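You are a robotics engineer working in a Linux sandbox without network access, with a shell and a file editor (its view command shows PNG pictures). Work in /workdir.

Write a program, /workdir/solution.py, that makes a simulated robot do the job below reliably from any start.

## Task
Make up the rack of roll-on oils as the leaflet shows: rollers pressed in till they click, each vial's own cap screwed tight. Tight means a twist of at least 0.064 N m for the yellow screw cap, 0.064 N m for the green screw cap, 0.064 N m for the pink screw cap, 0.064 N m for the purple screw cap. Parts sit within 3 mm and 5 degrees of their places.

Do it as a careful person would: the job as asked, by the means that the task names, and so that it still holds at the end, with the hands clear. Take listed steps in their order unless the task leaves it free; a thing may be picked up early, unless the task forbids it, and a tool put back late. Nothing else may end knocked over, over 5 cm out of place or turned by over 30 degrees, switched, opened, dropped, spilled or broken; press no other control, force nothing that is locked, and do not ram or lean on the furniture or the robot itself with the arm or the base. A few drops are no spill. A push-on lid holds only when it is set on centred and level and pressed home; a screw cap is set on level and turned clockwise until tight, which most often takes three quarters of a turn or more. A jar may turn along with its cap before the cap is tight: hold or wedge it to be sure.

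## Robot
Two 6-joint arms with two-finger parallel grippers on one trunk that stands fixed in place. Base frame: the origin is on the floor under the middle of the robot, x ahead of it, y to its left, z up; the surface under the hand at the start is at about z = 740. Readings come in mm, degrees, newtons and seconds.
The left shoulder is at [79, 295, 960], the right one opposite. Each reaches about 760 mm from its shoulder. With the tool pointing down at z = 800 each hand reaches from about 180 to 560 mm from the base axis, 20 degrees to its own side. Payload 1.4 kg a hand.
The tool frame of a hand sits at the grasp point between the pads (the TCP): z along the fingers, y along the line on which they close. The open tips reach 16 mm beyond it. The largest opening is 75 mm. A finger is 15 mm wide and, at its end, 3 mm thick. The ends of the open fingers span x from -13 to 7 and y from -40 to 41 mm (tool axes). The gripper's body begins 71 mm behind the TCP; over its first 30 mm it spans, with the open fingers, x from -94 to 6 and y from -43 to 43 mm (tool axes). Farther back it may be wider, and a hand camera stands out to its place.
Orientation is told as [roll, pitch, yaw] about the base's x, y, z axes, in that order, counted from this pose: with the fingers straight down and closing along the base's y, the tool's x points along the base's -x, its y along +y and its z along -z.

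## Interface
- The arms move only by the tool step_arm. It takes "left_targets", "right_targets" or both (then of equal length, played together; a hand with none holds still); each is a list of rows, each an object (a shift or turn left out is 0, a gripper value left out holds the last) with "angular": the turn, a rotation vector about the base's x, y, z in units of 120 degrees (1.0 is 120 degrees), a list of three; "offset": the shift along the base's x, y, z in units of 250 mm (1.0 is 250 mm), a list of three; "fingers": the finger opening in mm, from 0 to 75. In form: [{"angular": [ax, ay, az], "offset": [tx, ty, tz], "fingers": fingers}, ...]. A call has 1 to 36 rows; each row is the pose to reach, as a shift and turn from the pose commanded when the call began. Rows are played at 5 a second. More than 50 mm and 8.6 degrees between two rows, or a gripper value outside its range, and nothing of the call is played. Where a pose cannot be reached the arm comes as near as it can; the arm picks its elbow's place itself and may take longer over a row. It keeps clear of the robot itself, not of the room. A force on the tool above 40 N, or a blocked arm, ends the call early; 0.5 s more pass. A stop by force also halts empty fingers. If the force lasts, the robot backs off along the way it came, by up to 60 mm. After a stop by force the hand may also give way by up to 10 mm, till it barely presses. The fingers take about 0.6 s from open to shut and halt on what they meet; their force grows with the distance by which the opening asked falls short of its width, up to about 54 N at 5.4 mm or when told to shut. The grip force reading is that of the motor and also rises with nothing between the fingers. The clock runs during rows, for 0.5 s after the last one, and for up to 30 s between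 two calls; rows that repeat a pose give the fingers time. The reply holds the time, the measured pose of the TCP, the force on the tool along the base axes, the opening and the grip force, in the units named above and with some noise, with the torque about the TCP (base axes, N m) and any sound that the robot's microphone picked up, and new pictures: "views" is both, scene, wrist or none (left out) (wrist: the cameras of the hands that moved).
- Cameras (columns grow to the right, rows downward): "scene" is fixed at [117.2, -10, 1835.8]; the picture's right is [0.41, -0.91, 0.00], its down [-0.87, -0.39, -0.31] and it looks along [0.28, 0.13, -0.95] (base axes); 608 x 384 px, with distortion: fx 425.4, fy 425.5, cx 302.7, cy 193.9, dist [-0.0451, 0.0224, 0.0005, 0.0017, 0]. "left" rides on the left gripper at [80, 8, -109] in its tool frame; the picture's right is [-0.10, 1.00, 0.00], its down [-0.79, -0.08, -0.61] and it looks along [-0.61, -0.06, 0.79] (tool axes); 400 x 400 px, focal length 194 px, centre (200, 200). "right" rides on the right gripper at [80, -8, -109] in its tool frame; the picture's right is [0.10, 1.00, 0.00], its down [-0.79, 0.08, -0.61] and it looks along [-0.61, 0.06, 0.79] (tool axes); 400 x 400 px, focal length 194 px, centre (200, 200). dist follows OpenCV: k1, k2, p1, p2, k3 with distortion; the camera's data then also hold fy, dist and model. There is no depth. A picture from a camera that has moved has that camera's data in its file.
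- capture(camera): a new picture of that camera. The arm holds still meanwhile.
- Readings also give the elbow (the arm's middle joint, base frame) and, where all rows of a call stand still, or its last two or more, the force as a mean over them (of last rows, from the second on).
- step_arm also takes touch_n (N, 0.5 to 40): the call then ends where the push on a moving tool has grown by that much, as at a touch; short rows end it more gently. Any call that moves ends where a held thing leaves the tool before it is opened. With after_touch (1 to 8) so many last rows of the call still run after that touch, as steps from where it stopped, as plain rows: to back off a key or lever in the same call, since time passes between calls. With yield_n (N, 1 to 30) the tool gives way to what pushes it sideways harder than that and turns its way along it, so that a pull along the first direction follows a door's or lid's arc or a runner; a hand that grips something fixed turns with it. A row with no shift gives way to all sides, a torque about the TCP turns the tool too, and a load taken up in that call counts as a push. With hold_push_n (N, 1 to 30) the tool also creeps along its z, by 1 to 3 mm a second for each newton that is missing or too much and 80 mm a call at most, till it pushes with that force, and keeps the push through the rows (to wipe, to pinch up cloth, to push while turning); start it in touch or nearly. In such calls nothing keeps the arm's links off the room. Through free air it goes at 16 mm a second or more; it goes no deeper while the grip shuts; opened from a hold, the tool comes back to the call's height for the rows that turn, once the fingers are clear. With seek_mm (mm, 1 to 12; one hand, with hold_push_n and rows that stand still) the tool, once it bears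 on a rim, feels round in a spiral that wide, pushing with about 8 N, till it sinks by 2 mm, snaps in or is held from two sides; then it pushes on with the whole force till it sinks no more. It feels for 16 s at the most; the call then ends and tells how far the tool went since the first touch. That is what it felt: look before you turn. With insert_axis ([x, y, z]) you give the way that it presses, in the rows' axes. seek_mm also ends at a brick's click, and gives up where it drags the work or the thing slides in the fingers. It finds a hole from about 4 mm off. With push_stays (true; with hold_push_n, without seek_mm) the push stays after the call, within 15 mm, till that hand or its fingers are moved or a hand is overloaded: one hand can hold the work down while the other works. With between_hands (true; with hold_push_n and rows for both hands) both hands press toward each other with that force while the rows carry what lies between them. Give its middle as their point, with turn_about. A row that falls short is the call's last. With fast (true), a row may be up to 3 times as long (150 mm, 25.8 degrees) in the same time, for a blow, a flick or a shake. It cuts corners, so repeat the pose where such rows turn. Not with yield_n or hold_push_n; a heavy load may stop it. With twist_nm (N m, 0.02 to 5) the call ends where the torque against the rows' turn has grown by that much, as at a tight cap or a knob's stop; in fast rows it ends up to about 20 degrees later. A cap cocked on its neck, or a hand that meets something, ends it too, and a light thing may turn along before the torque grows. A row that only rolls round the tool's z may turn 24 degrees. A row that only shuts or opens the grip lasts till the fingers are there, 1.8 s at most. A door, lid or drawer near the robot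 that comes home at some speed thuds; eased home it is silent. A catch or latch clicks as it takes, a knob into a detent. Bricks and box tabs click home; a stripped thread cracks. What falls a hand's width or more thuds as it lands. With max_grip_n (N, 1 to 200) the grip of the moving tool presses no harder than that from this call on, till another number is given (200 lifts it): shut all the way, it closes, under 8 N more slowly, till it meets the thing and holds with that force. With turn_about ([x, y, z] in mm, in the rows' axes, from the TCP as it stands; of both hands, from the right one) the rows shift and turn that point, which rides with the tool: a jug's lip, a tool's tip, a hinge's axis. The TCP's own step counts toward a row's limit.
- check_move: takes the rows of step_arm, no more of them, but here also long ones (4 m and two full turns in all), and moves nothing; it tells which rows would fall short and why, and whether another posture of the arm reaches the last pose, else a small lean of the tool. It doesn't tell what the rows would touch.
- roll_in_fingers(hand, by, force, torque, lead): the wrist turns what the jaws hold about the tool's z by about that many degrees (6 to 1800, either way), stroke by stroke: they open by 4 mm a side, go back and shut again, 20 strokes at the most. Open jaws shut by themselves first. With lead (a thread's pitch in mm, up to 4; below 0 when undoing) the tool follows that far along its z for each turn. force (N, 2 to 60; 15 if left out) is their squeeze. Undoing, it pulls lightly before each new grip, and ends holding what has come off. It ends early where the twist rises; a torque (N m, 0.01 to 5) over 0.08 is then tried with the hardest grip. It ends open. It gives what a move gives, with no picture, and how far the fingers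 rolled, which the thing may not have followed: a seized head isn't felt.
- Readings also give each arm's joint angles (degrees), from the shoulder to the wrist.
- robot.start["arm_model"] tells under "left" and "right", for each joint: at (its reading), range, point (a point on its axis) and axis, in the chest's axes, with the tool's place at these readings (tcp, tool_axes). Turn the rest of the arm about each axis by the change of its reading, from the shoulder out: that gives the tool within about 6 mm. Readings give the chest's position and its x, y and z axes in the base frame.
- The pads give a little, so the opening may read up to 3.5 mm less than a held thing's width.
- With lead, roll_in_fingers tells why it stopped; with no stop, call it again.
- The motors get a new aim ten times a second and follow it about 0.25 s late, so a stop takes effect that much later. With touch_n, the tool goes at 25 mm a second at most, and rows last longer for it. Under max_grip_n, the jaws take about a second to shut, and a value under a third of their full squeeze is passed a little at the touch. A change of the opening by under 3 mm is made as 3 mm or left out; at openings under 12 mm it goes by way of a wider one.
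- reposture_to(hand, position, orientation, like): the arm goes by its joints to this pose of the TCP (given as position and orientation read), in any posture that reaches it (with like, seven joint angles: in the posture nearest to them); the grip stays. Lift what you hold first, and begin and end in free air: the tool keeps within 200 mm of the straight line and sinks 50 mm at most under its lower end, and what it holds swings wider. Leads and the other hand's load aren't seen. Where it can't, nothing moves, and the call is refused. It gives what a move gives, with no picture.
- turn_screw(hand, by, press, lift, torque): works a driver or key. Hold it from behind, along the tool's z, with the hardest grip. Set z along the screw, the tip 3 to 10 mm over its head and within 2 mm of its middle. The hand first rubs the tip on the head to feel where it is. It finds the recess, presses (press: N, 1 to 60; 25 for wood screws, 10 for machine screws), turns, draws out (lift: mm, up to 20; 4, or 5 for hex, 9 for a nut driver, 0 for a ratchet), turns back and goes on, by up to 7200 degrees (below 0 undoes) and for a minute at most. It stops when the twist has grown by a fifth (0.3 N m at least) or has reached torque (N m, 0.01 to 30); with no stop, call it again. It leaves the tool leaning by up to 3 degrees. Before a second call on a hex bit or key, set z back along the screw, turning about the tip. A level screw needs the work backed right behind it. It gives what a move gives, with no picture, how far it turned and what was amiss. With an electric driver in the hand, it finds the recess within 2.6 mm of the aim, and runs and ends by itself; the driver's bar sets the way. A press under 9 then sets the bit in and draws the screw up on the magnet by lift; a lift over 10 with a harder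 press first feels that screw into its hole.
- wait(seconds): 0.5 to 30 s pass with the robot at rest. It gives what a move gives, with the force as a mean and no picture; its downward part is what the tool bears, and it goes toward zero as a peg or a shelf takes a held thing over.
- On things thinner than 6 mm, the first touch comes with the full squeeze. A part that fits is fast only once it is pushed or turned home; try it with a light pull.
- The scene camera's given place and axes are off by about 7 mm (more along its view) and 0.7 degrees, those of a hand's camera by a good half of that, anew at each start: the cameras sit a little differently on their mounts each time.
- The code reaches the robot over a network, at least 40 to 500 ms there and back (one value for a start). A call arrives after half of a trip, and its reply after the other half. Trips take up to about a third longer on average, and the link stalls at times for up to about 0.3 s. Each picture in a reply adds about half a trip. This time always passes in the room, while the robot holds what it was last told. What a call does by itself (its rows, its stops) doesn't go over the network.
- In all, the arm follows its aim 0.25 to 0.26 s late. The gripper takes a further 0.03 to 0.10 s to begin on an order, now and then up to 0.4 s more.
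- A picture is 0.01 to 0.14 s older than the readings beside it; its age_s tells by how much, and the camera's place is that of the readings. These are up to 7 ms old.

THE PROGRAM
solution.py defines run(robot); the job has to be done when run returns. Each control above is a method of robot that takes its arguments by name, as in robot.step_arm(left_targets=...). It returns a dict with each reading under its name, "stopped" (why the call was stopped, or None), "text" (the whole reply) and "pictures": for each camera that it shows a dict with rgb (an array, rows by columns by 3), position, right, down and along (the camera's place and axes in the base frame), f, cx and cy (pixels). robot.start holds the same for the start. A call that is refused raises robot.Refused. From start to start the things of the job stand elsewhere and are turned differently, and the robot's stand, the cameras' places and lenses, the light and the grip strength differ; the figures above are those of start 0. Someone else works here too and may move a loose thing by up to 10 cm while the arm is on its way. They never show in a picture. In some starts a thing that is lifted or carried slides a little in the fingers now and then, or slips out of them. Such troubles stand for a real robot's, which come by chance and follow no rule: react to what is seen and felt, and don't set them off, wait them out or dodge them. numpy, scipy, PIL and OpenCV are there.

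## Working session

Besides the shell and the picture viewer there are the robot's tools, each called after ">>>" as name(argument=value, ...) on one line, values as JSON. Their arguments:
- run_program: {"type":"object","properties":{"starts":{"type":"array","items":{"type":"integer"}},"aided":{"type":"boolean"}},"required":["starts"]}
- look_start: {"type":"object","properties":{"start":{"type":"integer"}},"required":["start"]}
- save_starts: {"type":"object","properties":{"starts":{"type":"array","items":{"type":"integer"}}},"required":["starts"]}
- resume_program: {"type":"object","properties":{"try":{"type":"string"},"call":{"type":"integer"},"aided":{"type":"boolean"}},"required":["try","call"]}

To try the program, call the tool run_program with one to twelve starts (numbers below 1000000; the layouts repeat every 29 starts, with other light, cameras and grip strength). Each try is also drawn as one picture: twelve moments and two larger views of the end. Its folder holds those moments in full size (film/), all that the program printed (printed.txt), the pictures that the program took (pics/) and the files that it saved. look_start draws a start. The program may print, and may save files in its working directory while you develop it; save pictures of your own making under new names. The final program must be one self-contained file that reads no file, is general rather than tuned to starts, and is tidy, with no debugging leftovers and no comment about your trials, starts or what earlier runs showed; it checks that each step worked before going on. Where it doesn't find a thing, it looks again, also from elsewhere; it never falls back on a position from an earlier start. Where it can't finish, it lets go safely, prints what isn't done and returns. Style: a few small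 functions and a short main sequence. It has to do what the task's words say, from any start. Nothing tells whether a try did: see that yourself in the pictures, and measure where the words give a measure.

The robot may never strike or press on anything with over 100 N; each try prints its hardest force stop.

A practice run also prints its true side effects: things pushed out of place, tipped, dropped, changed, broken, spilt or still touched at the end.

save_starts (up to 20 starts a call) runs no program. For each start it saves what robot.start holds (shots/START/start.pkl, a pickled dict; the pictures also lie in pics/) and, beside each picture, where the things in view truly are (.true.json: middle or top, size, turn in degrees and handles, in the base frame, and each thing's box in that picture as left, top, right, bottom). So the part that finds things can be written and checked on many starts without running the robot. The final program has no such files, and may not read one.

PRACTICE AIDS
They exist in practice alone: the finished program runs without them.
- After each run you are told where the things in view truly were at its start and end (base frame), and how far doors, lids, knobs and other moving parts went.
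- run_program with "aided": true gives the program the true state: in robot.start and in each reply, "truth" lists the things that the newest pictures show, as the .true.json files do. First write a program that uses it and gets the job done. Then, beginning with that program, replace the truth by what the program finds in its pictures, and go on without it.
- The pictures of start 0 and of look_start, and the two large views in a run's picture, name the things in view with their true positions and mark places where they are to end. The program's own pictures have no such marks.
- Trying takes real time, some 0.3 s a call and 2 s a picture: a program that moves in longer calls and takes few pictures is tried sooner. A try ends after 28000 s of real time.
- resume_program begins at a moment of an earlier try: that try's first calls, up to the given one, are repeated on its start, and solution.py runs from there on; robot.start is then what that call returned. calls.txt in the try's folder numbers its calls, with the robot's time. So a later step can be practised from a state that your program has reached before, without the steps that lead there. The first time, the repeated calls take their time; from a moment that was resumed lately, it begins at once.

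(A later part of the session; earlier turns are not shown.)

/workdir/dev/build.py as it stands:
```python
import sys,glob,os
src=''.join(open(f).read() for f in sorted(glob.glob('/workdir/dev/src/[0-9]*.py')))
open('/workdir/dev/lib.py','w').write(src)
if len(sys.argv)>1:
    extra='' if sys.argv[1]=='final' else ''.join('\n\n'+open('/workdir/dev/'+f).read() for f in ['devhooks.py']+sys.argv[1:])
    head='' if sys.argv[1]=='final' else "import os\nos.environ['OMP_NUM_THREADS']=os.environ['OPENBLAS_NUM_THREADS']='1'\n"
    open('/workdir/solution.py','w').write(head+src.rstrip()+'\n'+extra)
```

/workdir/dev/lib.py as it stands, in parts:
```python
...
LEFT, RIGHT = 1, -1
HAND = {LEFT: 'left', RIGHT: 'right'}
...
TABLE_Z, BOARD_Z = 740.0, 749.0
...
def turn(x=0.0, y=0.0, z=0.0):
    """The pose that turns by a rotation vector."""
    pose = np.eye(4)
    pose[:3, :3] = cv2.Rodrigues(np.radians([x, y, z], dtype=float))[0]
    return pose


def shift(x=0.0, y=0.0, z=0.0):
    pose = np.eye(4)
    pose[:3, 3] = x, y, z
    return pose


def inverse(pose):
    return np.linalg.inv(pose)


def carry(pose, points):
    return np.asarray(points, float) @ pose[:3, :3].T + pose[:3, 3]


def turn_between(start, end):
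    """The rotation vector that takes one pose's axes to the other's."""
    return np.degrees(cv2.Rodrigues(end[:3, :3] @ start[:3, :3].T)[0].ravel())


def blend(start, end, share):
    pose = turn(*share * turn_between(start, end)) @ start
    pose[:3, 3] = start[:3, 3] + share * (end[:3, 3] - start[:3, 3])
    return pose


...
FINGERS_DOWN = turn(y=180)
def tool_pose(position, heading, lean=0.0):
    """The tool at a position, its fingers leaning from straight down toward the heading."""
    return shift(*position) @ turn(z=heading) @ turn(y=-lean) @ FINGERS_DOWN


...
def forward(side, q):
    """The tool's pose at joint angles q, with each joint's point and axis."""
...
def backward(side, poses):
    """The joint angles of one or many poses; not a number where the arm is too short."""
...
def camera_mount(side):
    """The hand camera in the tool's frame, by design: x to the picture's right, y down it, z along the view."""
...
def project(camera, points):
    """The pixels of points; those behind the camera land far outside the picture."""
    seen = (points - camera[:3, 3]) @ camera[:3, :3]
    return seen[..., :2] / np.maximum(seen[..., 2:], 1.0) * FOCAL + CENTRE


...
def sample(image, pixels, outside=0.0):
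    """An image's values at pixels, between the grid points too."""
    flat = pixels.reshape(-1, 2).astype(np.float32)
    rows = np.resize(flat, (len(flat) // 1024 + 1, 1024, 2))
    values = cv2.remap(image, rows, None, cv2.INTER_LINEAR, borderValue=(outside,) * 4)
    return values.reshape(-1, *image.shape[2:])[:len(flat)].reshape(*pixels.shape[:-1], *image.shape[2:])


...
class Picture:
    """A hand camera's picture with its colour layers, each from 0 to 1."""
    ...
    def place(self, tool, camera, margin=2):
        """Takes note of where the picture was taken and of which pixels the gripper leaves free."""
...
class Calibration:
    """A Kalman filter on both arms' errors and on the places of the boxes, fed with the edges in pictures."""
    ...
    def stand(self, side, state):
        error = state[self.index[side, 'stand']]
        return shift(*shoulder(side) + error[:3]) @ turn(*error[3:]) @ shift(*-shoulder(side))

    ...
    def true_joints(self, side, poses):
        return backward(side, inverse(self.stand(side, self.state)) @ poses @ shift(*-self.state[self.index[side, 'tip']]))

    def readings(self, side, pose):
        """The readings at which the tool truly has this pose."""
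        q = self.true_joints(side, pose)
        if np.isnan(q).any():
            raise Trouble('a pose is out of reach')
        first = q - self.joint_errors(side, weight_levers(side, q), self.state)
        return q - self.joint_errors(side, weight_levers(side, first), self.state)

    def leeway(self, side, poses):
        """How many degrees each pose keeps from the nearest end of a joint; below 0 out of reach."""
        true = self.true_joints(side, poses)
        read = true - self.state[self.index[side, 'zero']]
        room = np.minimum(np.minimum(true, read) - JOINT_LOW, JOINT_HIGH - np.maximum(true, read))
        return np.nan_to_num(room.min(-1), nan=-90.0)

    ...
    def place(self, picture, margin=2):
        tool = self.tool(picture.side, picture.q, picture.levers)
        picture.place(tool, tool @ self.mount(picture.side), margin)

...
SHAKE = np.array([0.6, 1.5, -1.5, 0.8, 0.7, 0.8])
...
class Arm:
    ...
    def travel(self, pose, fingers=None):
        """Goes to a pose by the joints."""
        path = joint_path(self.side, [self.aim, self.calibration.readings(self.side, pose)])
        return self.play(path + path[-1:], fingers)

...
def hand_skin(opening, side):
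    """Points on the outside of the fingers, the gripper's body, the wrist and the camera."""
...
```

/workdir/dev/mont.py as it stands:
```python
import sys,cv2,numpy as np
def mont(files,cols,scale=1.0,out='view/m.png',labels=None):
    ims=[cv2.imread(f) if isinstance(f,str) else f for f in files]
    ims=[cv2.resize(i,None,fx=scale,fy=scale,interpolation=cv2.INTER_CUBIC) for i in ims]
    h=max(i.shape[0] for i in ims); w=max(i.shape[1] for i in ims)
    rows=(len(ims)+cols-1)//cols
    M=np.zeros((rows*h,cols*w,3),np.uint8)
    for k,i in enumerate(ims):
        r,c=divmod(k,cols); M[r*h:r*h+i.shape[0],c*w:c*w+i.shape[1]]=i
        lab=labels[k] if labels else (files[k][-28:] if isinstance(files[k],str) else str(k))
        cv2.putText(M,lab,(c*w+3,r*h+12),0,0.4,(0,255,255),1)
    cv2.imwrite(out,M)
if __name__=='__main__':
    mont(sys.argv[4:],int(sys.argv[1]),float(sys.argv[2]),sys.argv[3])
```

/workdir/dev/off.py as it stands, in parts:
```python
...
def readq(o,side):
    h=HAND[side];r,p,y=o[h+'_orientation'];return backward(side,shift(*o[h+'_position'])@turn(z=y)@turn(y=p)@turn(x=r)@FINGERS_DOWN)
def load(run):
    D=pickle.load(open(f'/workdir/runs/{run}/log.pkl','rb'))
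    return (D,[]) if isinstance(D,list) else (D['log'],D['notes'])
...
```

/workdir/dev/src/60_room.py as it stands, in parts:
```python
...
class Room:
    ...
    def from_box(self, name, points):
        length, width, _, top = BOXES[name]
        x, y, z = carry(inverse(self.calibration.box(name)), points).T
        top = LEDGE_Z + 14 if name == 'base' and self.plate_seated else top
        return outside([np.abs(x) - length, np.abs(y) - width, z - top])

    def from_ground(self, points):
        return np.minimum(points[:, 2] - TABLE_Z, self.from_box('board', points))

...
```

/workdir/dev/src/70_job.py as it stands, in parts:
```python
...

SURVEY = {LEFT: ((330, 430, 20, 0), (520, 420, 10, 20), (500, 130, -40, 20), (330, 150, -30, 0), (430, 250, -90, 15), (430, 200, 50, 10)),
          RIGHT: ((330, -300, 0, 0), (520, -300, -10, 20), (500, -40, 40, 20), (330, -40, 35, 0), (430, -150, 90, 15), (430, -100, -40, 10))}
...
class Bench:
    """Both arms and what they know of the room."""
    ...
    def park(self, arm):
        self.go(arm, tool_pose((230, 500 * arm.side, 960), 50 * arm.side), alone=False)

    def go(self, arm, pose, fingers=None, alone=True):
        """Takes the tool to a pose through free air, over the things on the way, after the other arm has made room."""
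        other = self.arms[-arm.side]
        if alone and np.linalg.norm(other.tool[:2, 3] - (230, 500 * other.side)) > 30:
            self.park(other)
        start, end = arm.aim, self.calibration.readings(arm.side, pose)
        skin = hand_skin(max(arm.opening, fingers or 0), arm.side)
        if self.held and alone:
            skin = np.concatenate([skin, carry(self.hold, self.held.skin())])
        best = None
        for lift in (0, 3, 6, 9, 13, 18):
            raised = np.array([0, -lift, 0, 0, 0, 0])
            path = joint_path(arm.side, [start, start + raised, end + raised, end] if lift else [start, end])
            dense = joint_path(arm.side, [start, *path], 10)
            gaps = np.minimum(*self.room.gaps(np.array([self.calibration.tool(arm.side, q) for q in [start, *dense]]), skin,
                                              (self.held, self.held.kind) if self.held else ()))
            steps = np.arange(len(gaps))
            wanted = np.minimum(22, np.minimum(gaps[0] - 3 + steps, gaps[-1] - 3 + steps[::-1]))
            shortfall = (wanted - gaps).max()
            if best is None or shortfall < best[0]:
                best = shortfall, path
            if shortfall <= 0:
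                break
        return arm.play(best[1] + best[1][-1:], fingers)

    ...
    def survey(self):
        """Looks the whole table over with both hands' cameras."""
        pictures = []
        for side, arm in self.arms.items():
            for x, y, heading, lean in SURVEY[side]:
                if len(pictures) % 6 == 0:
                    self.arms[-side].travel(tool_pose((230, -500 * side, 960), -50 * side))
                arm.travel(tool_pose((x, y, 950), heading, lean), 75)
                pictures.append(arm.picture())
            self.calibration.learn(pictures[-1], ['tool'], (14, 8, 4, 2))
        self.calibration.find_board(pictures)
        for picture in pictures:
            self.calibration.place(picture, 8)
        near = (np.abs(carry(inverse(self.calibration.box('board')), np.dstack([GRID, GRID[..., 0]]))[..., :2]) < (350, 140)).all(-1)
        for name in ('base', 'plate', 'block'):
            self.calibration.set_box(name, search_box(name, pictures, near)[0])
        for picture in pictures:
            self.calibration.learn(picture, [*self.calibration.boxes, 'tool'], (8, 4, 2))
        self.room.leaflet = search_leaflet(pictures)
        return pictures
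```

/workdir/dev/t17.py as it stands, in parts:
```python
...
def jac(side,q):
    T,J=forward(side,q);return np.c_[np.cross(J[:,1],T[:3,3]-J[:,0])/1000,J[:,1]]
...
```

View /workdir/view/m.png

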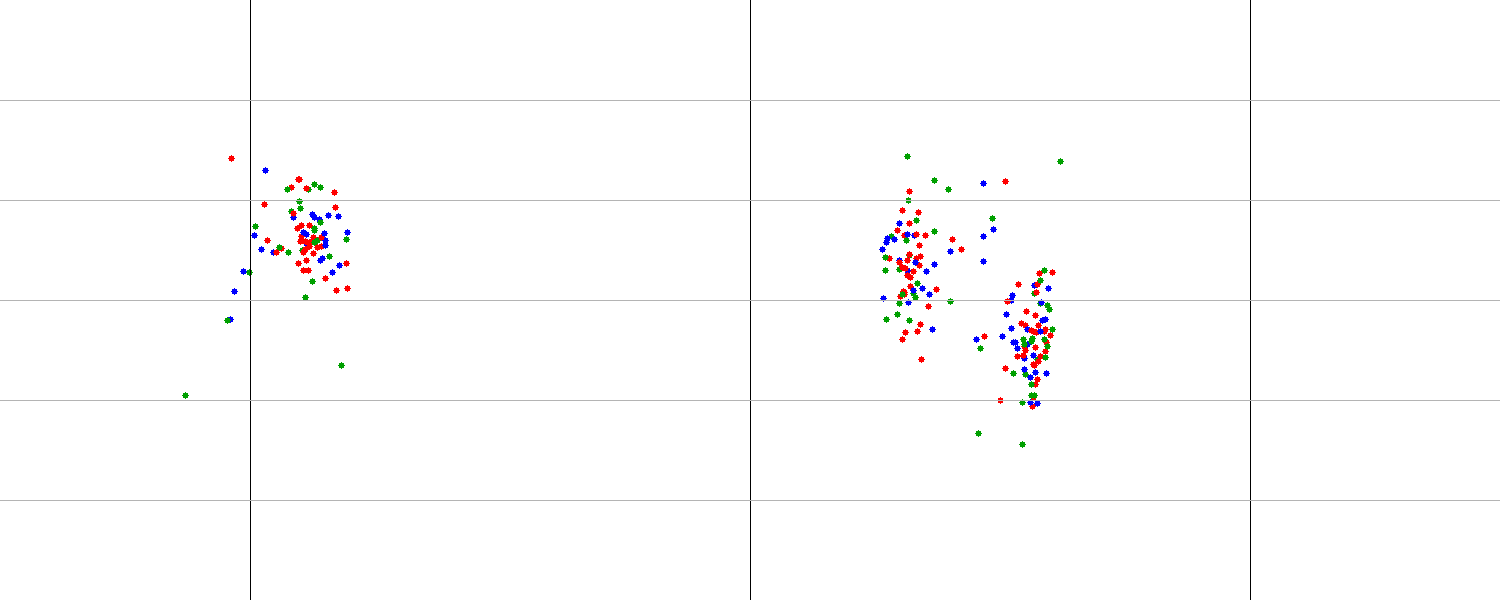

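```bash
cd /workdir/dev; cat > t18.py <<'E'
from t17 import *
def aims(L):
    cmd={};out=[]
    for s,h in HAND.items(): cmd[s]=forward(s,readq(L[0]['o'],s))[0]
    for i,e in enumerate(L):
        for s,h in HAND.items():
            rows=e['args'].get(h+'_targets')
            if e['name']=='reposture_to' and e['args']['hand']==h:
                r,p,y=e['args']['orientation'];cmd[s]=shift(*e['args']['position'])@turn(z=y)@turn(y=p)@turn(x=r)@FINGERS_DOWN
            if rows:
                P=turn(*np.array(rows[-1]['angular'])*120)@cmd[s];P[:3,3]=cmd[s][:3,3]+np.array(rows[-1]['offset'])*250;cmd[s]=P
                o=e['o'];out.append((i,s,backward(s,P),readq(o,s),np.array(o.get(h+'_mean force',o[h+'_ft_force'])),np.array(o[h+'_wrist_torque'])))
    return out
if __name__=='__main__':
  for run in ['009_start0','010_start28']:
    for i,s,a,q,F,M in aims(load(run)[0]):
        if F[2]>2.5:
            tau=-jac(s,q)@np.r_[F,M];tf=-jac(s,q)@np.r_[F,0,0,0];print(i,'lag',a-q,'tau',tau,'tauF',tf,'F',F,'M',M)
E
python3 t18.py
```

```text
35 lag [ 0.02  0.69  0.59 -0.59 -0.12  0.15] tau [ 0.09  1.68  1.09  0.07 -0.11  0.05] tauF [ 0.11  1.68  1.09  0.06 -0.13  0.03] F [1.2 0.7 3.9] M [-0.02 -0.01 -0.02]
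36 lag [ 0.02  0.92  0.82 -1.22 -0.09  0.15] tau [ 0.28  1.63  1.02  0.01 -0.21  0.06] tauF [ 0.29  1.64  1.03  0.02 -0.2   0.05] F [0.9 1.1 3.9] M [ 0.    0.01 -0.01]
37 lag [-0.    1.54  0.76 -1.57 -0.19  0.13] tau [ 0.08  2.5   1.27 -0.25 -0.16  0.01] tauF [ 0.07  2.49  1.26 -0.26 -0.15  0.02] F [0.6 0.4 6.5] M [ 0.01 -0.01  0.01]
38 lag [-0.04  2.11  0.93 -2.31 -0.25  0.1 ] tau [-0.19  3.43  1.64 -0.44 -0.11  0.02] tauF [-0.16  3.42  1.64 -0.44 -0.1  -0.01] F [ 0.7 -0.2  9.1] M [ 0.01  0.   -0.03]
49 lag [ 0.06  0.96  0.3  -0.99  0.08  0.04] tau [-0.19  1.4   0.58 -0.01  0.08 -0.04] tauF [-0.21  1.42  0.6   0.01  0.07 -0.02] F [-0.8 -0.5  3.4] M [-0.02  0.02  0.02]
50 lag [-0.    1.53 -0.06 -0.86 -0.03 -0.02] tau [ 0.62  2.5   1.16  0.11 -0.2   0.06] tauF [ 0.63  2.49  1.15  0.1  -0.22  0.06] F [-1.2  1.2  5.8] M [-0.02 -0.01 -0.01]
51 lag [ 0.01  1.73  0.37 -2.28 -0.03 -0.01] tau [ 0.23  2.07  0.44 -0.34 -0.09 -0.  ] tauF [ 0.21  2.08  0.45 -0.33 -0.08  0.02] F [-2.9  0.2  5.7] M [0.   0.01 0.02]
52 lag [-0.01  2.61  0.51 -2.36  0.06 -0.02] tau [-0.06  3.18  0.59 -0.58  0.   -0.02] tauF [-0.07  3.2   0.61 -0.56  0.02 -0.01] F [-4.7 -0.5  8.9] M [0.01 0.02 0.01]
56 lag [-0.1   2.69  0.29  0.05 -0.06 -0.01] tau [ 0.    2.39  0.69  0.01 -0.06  0.02] tauF [ 0.07  2.3   0.6  -0.08 -0.2   0.06] F [-2.3 -2.4  6.1] M [0.15 0.03 0.07]
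72 lag [-0.12  1.28  0.45  0.56 -0.39 -0.06] tau [ 0.02  1.94  1.23  0.47 -0.12  0.  ] tauF [-0.08  1.92  1.2   0.45  0.03 -0.  ] F [0.2 0.2 3. ] M [-0.1  -0.06 -0.1 ]
80 lag [-0.03  1.6   1.24 -0.18  0.39  0.22] tau [-0.53  1.35  0.34 -0.14  0.17 -0.03] tauF [-0.47  1.32  0.3  -0.17  0.09 -0.02] F [-3.3  0.   2.8] M [ 0.06 -0.02  0.06]
47 lag [ 0.08  1.16  0.65 -1.92 -0.08  0.12] tau [ 0.1   1.53  0.31 -0.48 -0.08  0.12] tauF [ 0.13  1.71  0.48 -0.3  -0.12  0.06] F [-1.5  1.4  4.6] M [ 0.08  0.16 -0.03]
49 lag [ -1.22   5.85 -14.31  18.75  -3.7   -0.07] tau [-0.08  3.14  1.61  0.13 -0.43  0.19] tauF [-0.13  3.5   1.97  0.48 -0.15 -0.  ] F [-0.88  0.27  8.18] M [0.45 0.1  0.05]
51 lag [ -1.23   5.73 -14.41  18.62  -2.95  -0.3 ] tau [-0.03  3.44  2.67  0.91 -0.23  0.07] tauF [ 0.02  3.6   2.83  1.07 -0.16 -0.07] F [ 1.73 -1.18  7.25] M [ 0.19  0.06 -0.05]
```

```bash
cd /workdir/dev
cat > t19.py <<'E'
from off import *
c=Calibration();rng=np.random.default_rng(0)
G=np.stack(np.meshgrid(np.arange(250,721,20.),np.arange(-430,601,20.)),-1);pts=np.dstack([G,np.full(G.shape[:2],760.)])
class Pic(Picture):
    def __init__(s):s.opening=75
FREE={}
for s in HAND:
    p=Pic();p.place(np.eye(4),camera_mount(s),8);f=p.free.copy();f[:8]=0;f[:,:8]=0;f[:,-8:]=0;FREE[s]=f
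C=[]
for s in HAND:
  for x in range(300,581,40):
    for y in range(-100,561,60):
      for h in range(-120,121,30):
        for l in (-15,0,15):
            P=tool_pose((x,y*s,930),h,l)
            if c.leeway(s,P)<8 or carry(P,hand_skin(75,s))[:,0].max()>690:continue
            cam=P@camera_mount(s);d=cam[:3,3]-pts;r=np.linalg.norm(d,axis=-1)
            q=sample(FREE[s],project(cam,pts))*(300/r)**2*(d[...,2]/r)**1.5
            C.append(((s,x,y*s,h,l),q.ravel()))
Q=np.array([q for _,q in C]);print(len(C))
def val(S):
    t=-np.sort(-S,0);return -(1/(0.05+t[0]+1.5*t[1]+.3*t[2])**2).mean(-1)
best=None
for trial in range(3):
  sel=list(rng.choice(len(C),12))
  for it in range(4):
    for k in range(12):
        rest=-np.sort(-Q[[j for i,j in enumerate(sel) if i!=k]],0)[:3]
        a=np.maximum(Q,rest[0]);b=np.maximum(np.minimum(Q,rest[0]),rest[1]);cc=np.maximum(np.minimum(Q,rest[1]),rest[2])
        v=-(1/(0.05+a+1.5*b+.3*cc)**2).mean(-1);v[[C[j][0][0]!=(1 if k<6 else -1) for j in range(len(C))]]=-1e9;sel[k]=v.argmax()
  print(val(Q[sel]),sorted([C[j][0] for j in sel]))
  if best is None or val(Q[sel])>val(Q[best]):best=sel
t=-np.sort(-Q[best],0);print(np.percentile(t[0],[0,5,50]),np.percentile(t[1],[0,5,50]),np.percentile(t[2],[0,5,50]))
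E
python3 t19.py
```

```text
1906
-0.31688722161244687 [(-1, 300, 100, 0, 15), (-1, 340, -380, 0, 0), (-1, 500, -320, 90, -15), (-1, 500, -140, 120, -15), (-1, 500, -80, -90, -15), (-1, 580, -320, -120, -15), (1, 340, -100, 60, -15), (1, 460, 320, 120, -15), (1, 460, 440, -90, -15), (1, 500, 140, 90, -15), (1, 500, 260, -120, -15), (1, 500, 500, -90, -15)]
-0.31028301450079115 [(-1, 340, -20, 0, 0), (-1, 420, -380, -90, -15), (-1, 420, -140, -90, -15), (-1, 500, -320, 90, -15), (-1, 500, -140, 120, -15), (-1, 540, -260, 120, -15), (1, 340, 440, -30, -15), (1, 500, 80, 90, -15), (1, 500, 200, 90, -15), (1, 500, 260, -120, -15), (1, 500, 380, 120, -15), (1, 500, 440, -90, -15)]
-0.34210845200108453 [(-1, 300, 100, 0, 15), (-1, 340, -260, 0, 0), (-1, 380, -20, -30, 0), (-1, 500, -320, 90, -15), (-1, 500, -260, -90, -15), (-1, 540, -200, 0, 15), (1, 460, 380, 60, 0), (1, 460, 440, 90, 0), (1, 500, 80, 90, -15), (1, 500, 140, 90, -15), (1, 500, 440, -90, -15), (1, 540, 200, -120, -15)]
[0.26 0.54 0.87] [0.   0.36 0.66] [0.   0.   0.42]
```

```bash
cd /workdir/dev; cat > src/50_arm.py <<'E'
# ---------------------------------------------------------------- moving an arm

STIFFNESS = np.radians([80.0, 80, 80, 10, 10, 10])
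SHAKE = np.array([0.45, 1.1, -1.1, 0.6, 0.55, 0.6])
PARKED = {side: tool_pose((230, 500 * side, 960), 50 * side) for side in HAND}


def joint_path(side, corners, step=35):
    """Even steps of the joints from the first corner through the others, each short enough for a row."""
    path = []
    for start, end in zip(corners, corners[1:]):
        poses = [forward(side, q)[0] for q in np.linspace(start, end, 5)]
        longest = max(max(np.linalg.norm(b[:3, 3] - a[:3, 3]) / step, np.linalg.norm(turn_between(a, b)) / 7.5)
                      for a, b in zip(poses, poses[1:]))
        path += list(np.linspace(start, end, int(4 * longest) + 2)[1:])
    return path


def shaken(path, strength=0.6, fading=8):
    """A path with a slight shaking that keeps the joints from sticking, and that dies away at the path's end."""
    rows = [*path, *[path[-1]] * fading]
    shares = [strength] * len(path) + list(np.linspace(max(strength, 0.8), 0, fading))
    return [q + SHAKE * share * (-1) ** k for k, (q, share) in enumerate(zip(rows, shares))]


class Arm:
    """Takes true poses, sends the rows that lead there and keeps the newest readings."""

    def __init__(self, robot, side, calibration):
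        self.robot, self.side, self.name, self.calibration = robot, side, HAND[side], calibration
        self.cast = np.zeros(2, np.float32)
        self.note(robot.reposture_to(hand=self.name, position=list(PARKED[side][:3, 3]), orientation=[0, 0, 50 * side]))
        self.aim = backward(side, PARKED[side])

    def note(self, reply):
        roll, pitch, yaw = reply[f'{self.name}_orientation']
        read = shift(*reply[f'{self.name}_position']) @ turn(z=yaw) @ turn(y=pitch) @ turn(x=roll) @ FINGERS_DOWN
        self.q = backward(self.side, read)
        self.opening = reply[f'{self.name}_grip_width']
        self.force = np.array(reply.get(f'{self.name}_mean force', reply[f'{self.name}_ft_force']))
        self.reply = reply

    @property
    def tool(self):
        return self.calibration.tool(self.side, self.q)

    def play(self, path, fingers=None, **options):
        """Plays joint angles as rows. Tells why it was stopped, if it was."""
        for first in range(0, len(path), 36):
            start, part = forward(self.side, self.aim)[0], path[first:first + 36]
            rows = [{'offset': list((pose[:3, 3] - start[:3, 3]) / 250), 'angular': list(turn_between(start, pose) / 120),
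                     **({} if fingers is None else {'fingers': float(fingers)})}
                    for pose in (forward(self.side, q)[0] for q in part)]
            self.note(self.robot.step_arm(**{f'{self.name}_targets': rows}, **options))
            self.aim = part[-1]
            if self.reply['stopped'] or 'the measured one' in self.reply['text']:
                self.aim = self.q
                return self.reply['stopped'] or 'out of reach'
        return None

    def line(self, pose, step):
        """The joints' path along a straight line from where the arm aims to a pose."""
        start = self.calibration.tool(self.side, self.aim)
        count = int(max(np.linalg.norm(pose[:3, 3] - start[:3, 3]) / step, np.linalg.norm(turn_between(start, pose)) / 5)) + 1
        return [self.calibration.readings(self.side, blend(start, pose, k / count)) for k in range(1, count + 1)]

    def slide(self, pose, step=12, fingers=None):
        path = self.line(pose, step)
        return self.play(path + path[-1:], fingers)

    def ease(self, pose, step=6, fingers=None):
        """Goes straight to a pose and comes to rest right there."""
        return self.play(shaken(self.line(pose, step)), fingers)

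    def leaning(self, pose, force, point=(0, 0, 0)):
        """The aim at which the soft joints keep the tool at a pose while a point of it pushes with a force."""
        q = self.calibration.readings(self.side, pose)
        joints = forward(self.side, self.calibration.true_joints(self.side, pose))[1]
        at = carry(inverse(self.calibration.stand(self.side, self.calibration.state)) @ pose, point)
        return q + np.cross(joints[:, 1], at - joints[:, 0]) @ force / 1000 / STIFFNESS

    def grip(self, opening, force=200, rows=2):
        return self.play([self.aim] * rows, opening, max_grip_n=force)

    def picture(self):
        reply = self.robot.capture(camera=self.name)
        picture = Picture(self.side, reply['pictures'][self.name]['rgb'], self.q, self.opening, self.cast)
        self.cast = picture.cast
        self.calibration.place(picture)
        return picture


E
python3 - <<'E'
s=open('src/70_job.py').read()
a=s.index("SURVEY = ");b=s.index("SQUEEZE")
s=s[:a]+'''SURVEY = {LEFT: ((340, 400, -20, 0), (480, 440, -90, -15), (480, 240, -90, -15), (500, 150, -25, 22), (480, 160, 90, -15), (480, 440, 90, -15)),
          RIGHT: ((500, -300, 0, 22), (480, -290, 90, -15), (480, -80, 90, -15), (320, 0, 25, 0), (480, -80, -90, -15), (480, -290, -90, -15))}
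'''+s[b:]
s=s.replace('''                if len(pictures) % 6 == 0:
                    self.arms[-side].travel(tool_pose((230, -500 * side, 960), -50 * side))
                arm.travel(tool_pose((x, y, 950), heading, lean), 75)
''','''                self.go(arm, tool_pose((x, y, 935), heading, lean), 75)
''')
s=s.replace("self.go(arm, tool_pose((230, 500 * arm.side, 960), 50 * arm.side), alone=False)","self.go(arm, PARKED[arm.side], alone=False)")
s=s.replace("np.linalg.norm(other.tool[:2, 3] - (230, 500 * other.side)) > 30","np.linalg.norm(other.tool[:3, 3] - PARKED[other.side][:3, 3]) > 70")
open('src/70_job.py','w').write(s)
s=open('src/60_room.py').read()
s=s.replace("""        return np.minimum(points[:, 2] - TABLE_Z, self.from_box('board', points))""","""        return np.minimum(points[:, 2] - TABLE_Z, self.from_box('board', points))""")
open('src/60_room.py','w').write(s)
E
python3 build.py; cat >> t19.py <<'E'
E
python3 - <<'E'
import os;os.chdir('/workdir/dev');import sys;sys.path.insert(0,'.')
src=open('t19.py').read().split("C=[]")[0];exec(src)
Q=[]
for s in HAND:
    for x,y,h,l in SURVEY[s]:
        P=tool_pose((x,y,935),h,l);cam=P@camera_mount(s);d=cam[:3,3]-pts;r=np.linalg.norm(d,axis=-1)
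        Q.append((sample(FREE[s],project(cam,pts))*(300/r)**2*(d[...,2]/r)**1.5).ravel());print(s,x,y,h,l,c.leeway(s,P).round(),carry(P,hand_skin(75,s))[:,0].max().round())
t=-np.sort(-np.array(Q),0);print(np.percentile(t[0],[0,5,50]),np.percentile(t[1],[0,5,50]),np.percentile(t[2],[0,5,50]))
print(G.reshape(-1,2)[t[1]<0.15])
E
cat > exp4.py <<'E'
@spied
def run(robot):
    b=Bench(robot);c=b.calibration;b.survey();out=[]
    for s in (RIGHT,LEFT):
        a=b.arms[s];P=tool_pose((430,s*120,900),-20*s,20);b.go(a,shift(z=45)@P)
        for k in range(3):
            a.ease(P);out.append(a.tool[:3,3]-P[:3,3]);a.slide(shift(z=45)@P)
    robot.note('ease',out=out);print(np.abs(out).max(0))
E
python3 build.py exp4.py
```

```text
1 340 400 -20 0 20.0 449.0
1 480 440 -90 -15 17.0 542.0
1 480 240 -90 -15 5.0 542.0
1 500 150 -25 22 34.0 582.0
1 480 160 90 -15 17.0 542.0
1 480 440 90 -15 -8.0 542.0
-1 500 -300 0 22 38.0 562.0
-1 480 -290 90 -15 10.0 542.0
-1 480 -80 90 -15 -90.0 542.0
-1 320 0 25 0 9.0 431.0
-1 480 -80 -90 -15 10.0 542.0
-1 480 -290 -90 -15 11.0 542.0
[0.11 0.45 0.82] [0.   0.25 0.63] [0.   0.   0.42]
[[ 290. -430.]
 [ 310. -430.]
 [ 330. -430.]
 [ 350. -430.]
 [ 370. -430.]
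 [ 390. -430.]
 [ 410. -430.]
 [ 310. -410.]
 [ 330. -410.]
 [ 350. -410.]
 [ 370. -410.]
 [ 390. -410.]
 [ 410. -410.]
 [ 330. -390.]
 [ 350. -390.]
 [ 370. -390.]
 [ 390. -390.]
 [ 410. -390.]
 [ 370. -370.]
 [ 390. -370.]
 [ 410. -370.]
 [ 370. -350.]
 [ 390. -350.]
 [ 410. -350.]
 [ 390. -330.]
 [ 410. -330.]
 [ 390.  210.]
 [ 410.  210.]
 [ 410.  230.]
 [ 550.  410.]
 [ 570.  470.]
 [ 570.  490.]
 [ 590.  490.]
 [ 590.  510.]
 [ 610.  510.]
 [ 630.  530.]
 [ 650.  530.]
 [ 670.  550.]
 [ 670.  570.]
 [ 690.  570.]
 [ 290.  590.]
 [ 670.  590.]
 [ 690.  590.]
 [ 710.  590.]]
```

```bash
cd /workdir/dev; python3 - <<'E'
s=open('src/70_job.py').read()
a=s.index("SURVEY = ");b=s.index("SQUEEZE")
s=s[:a]+'''SURVEY = {LEFT: ((340, 440, -30, -15), (500, 440, -90, -15), (500, 260, -120, -15), (500, 150, -25, 25),
                 (500, 80, 90, -15), (500, 200, 90, -15), (500, 380, 120, -15)),
          RIGHT: ((420, -380, -90, -15), (420, -140, -90, -15), (340, -20, 0, 0), (500, -280, 0, 25),
                  (500, -320, 90, -15), (540, -260, 120, -15), (500, -140, 120, -15))}
'''+s[b:]
s=s.replace("(x, y, 935)","(x, y, 930)")
# the second arm's poses must not be computed with half a calibration
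open('src/70_job.py','w').write(s)
E
python3 build.py exp4.py
```

```text
(no output)
```

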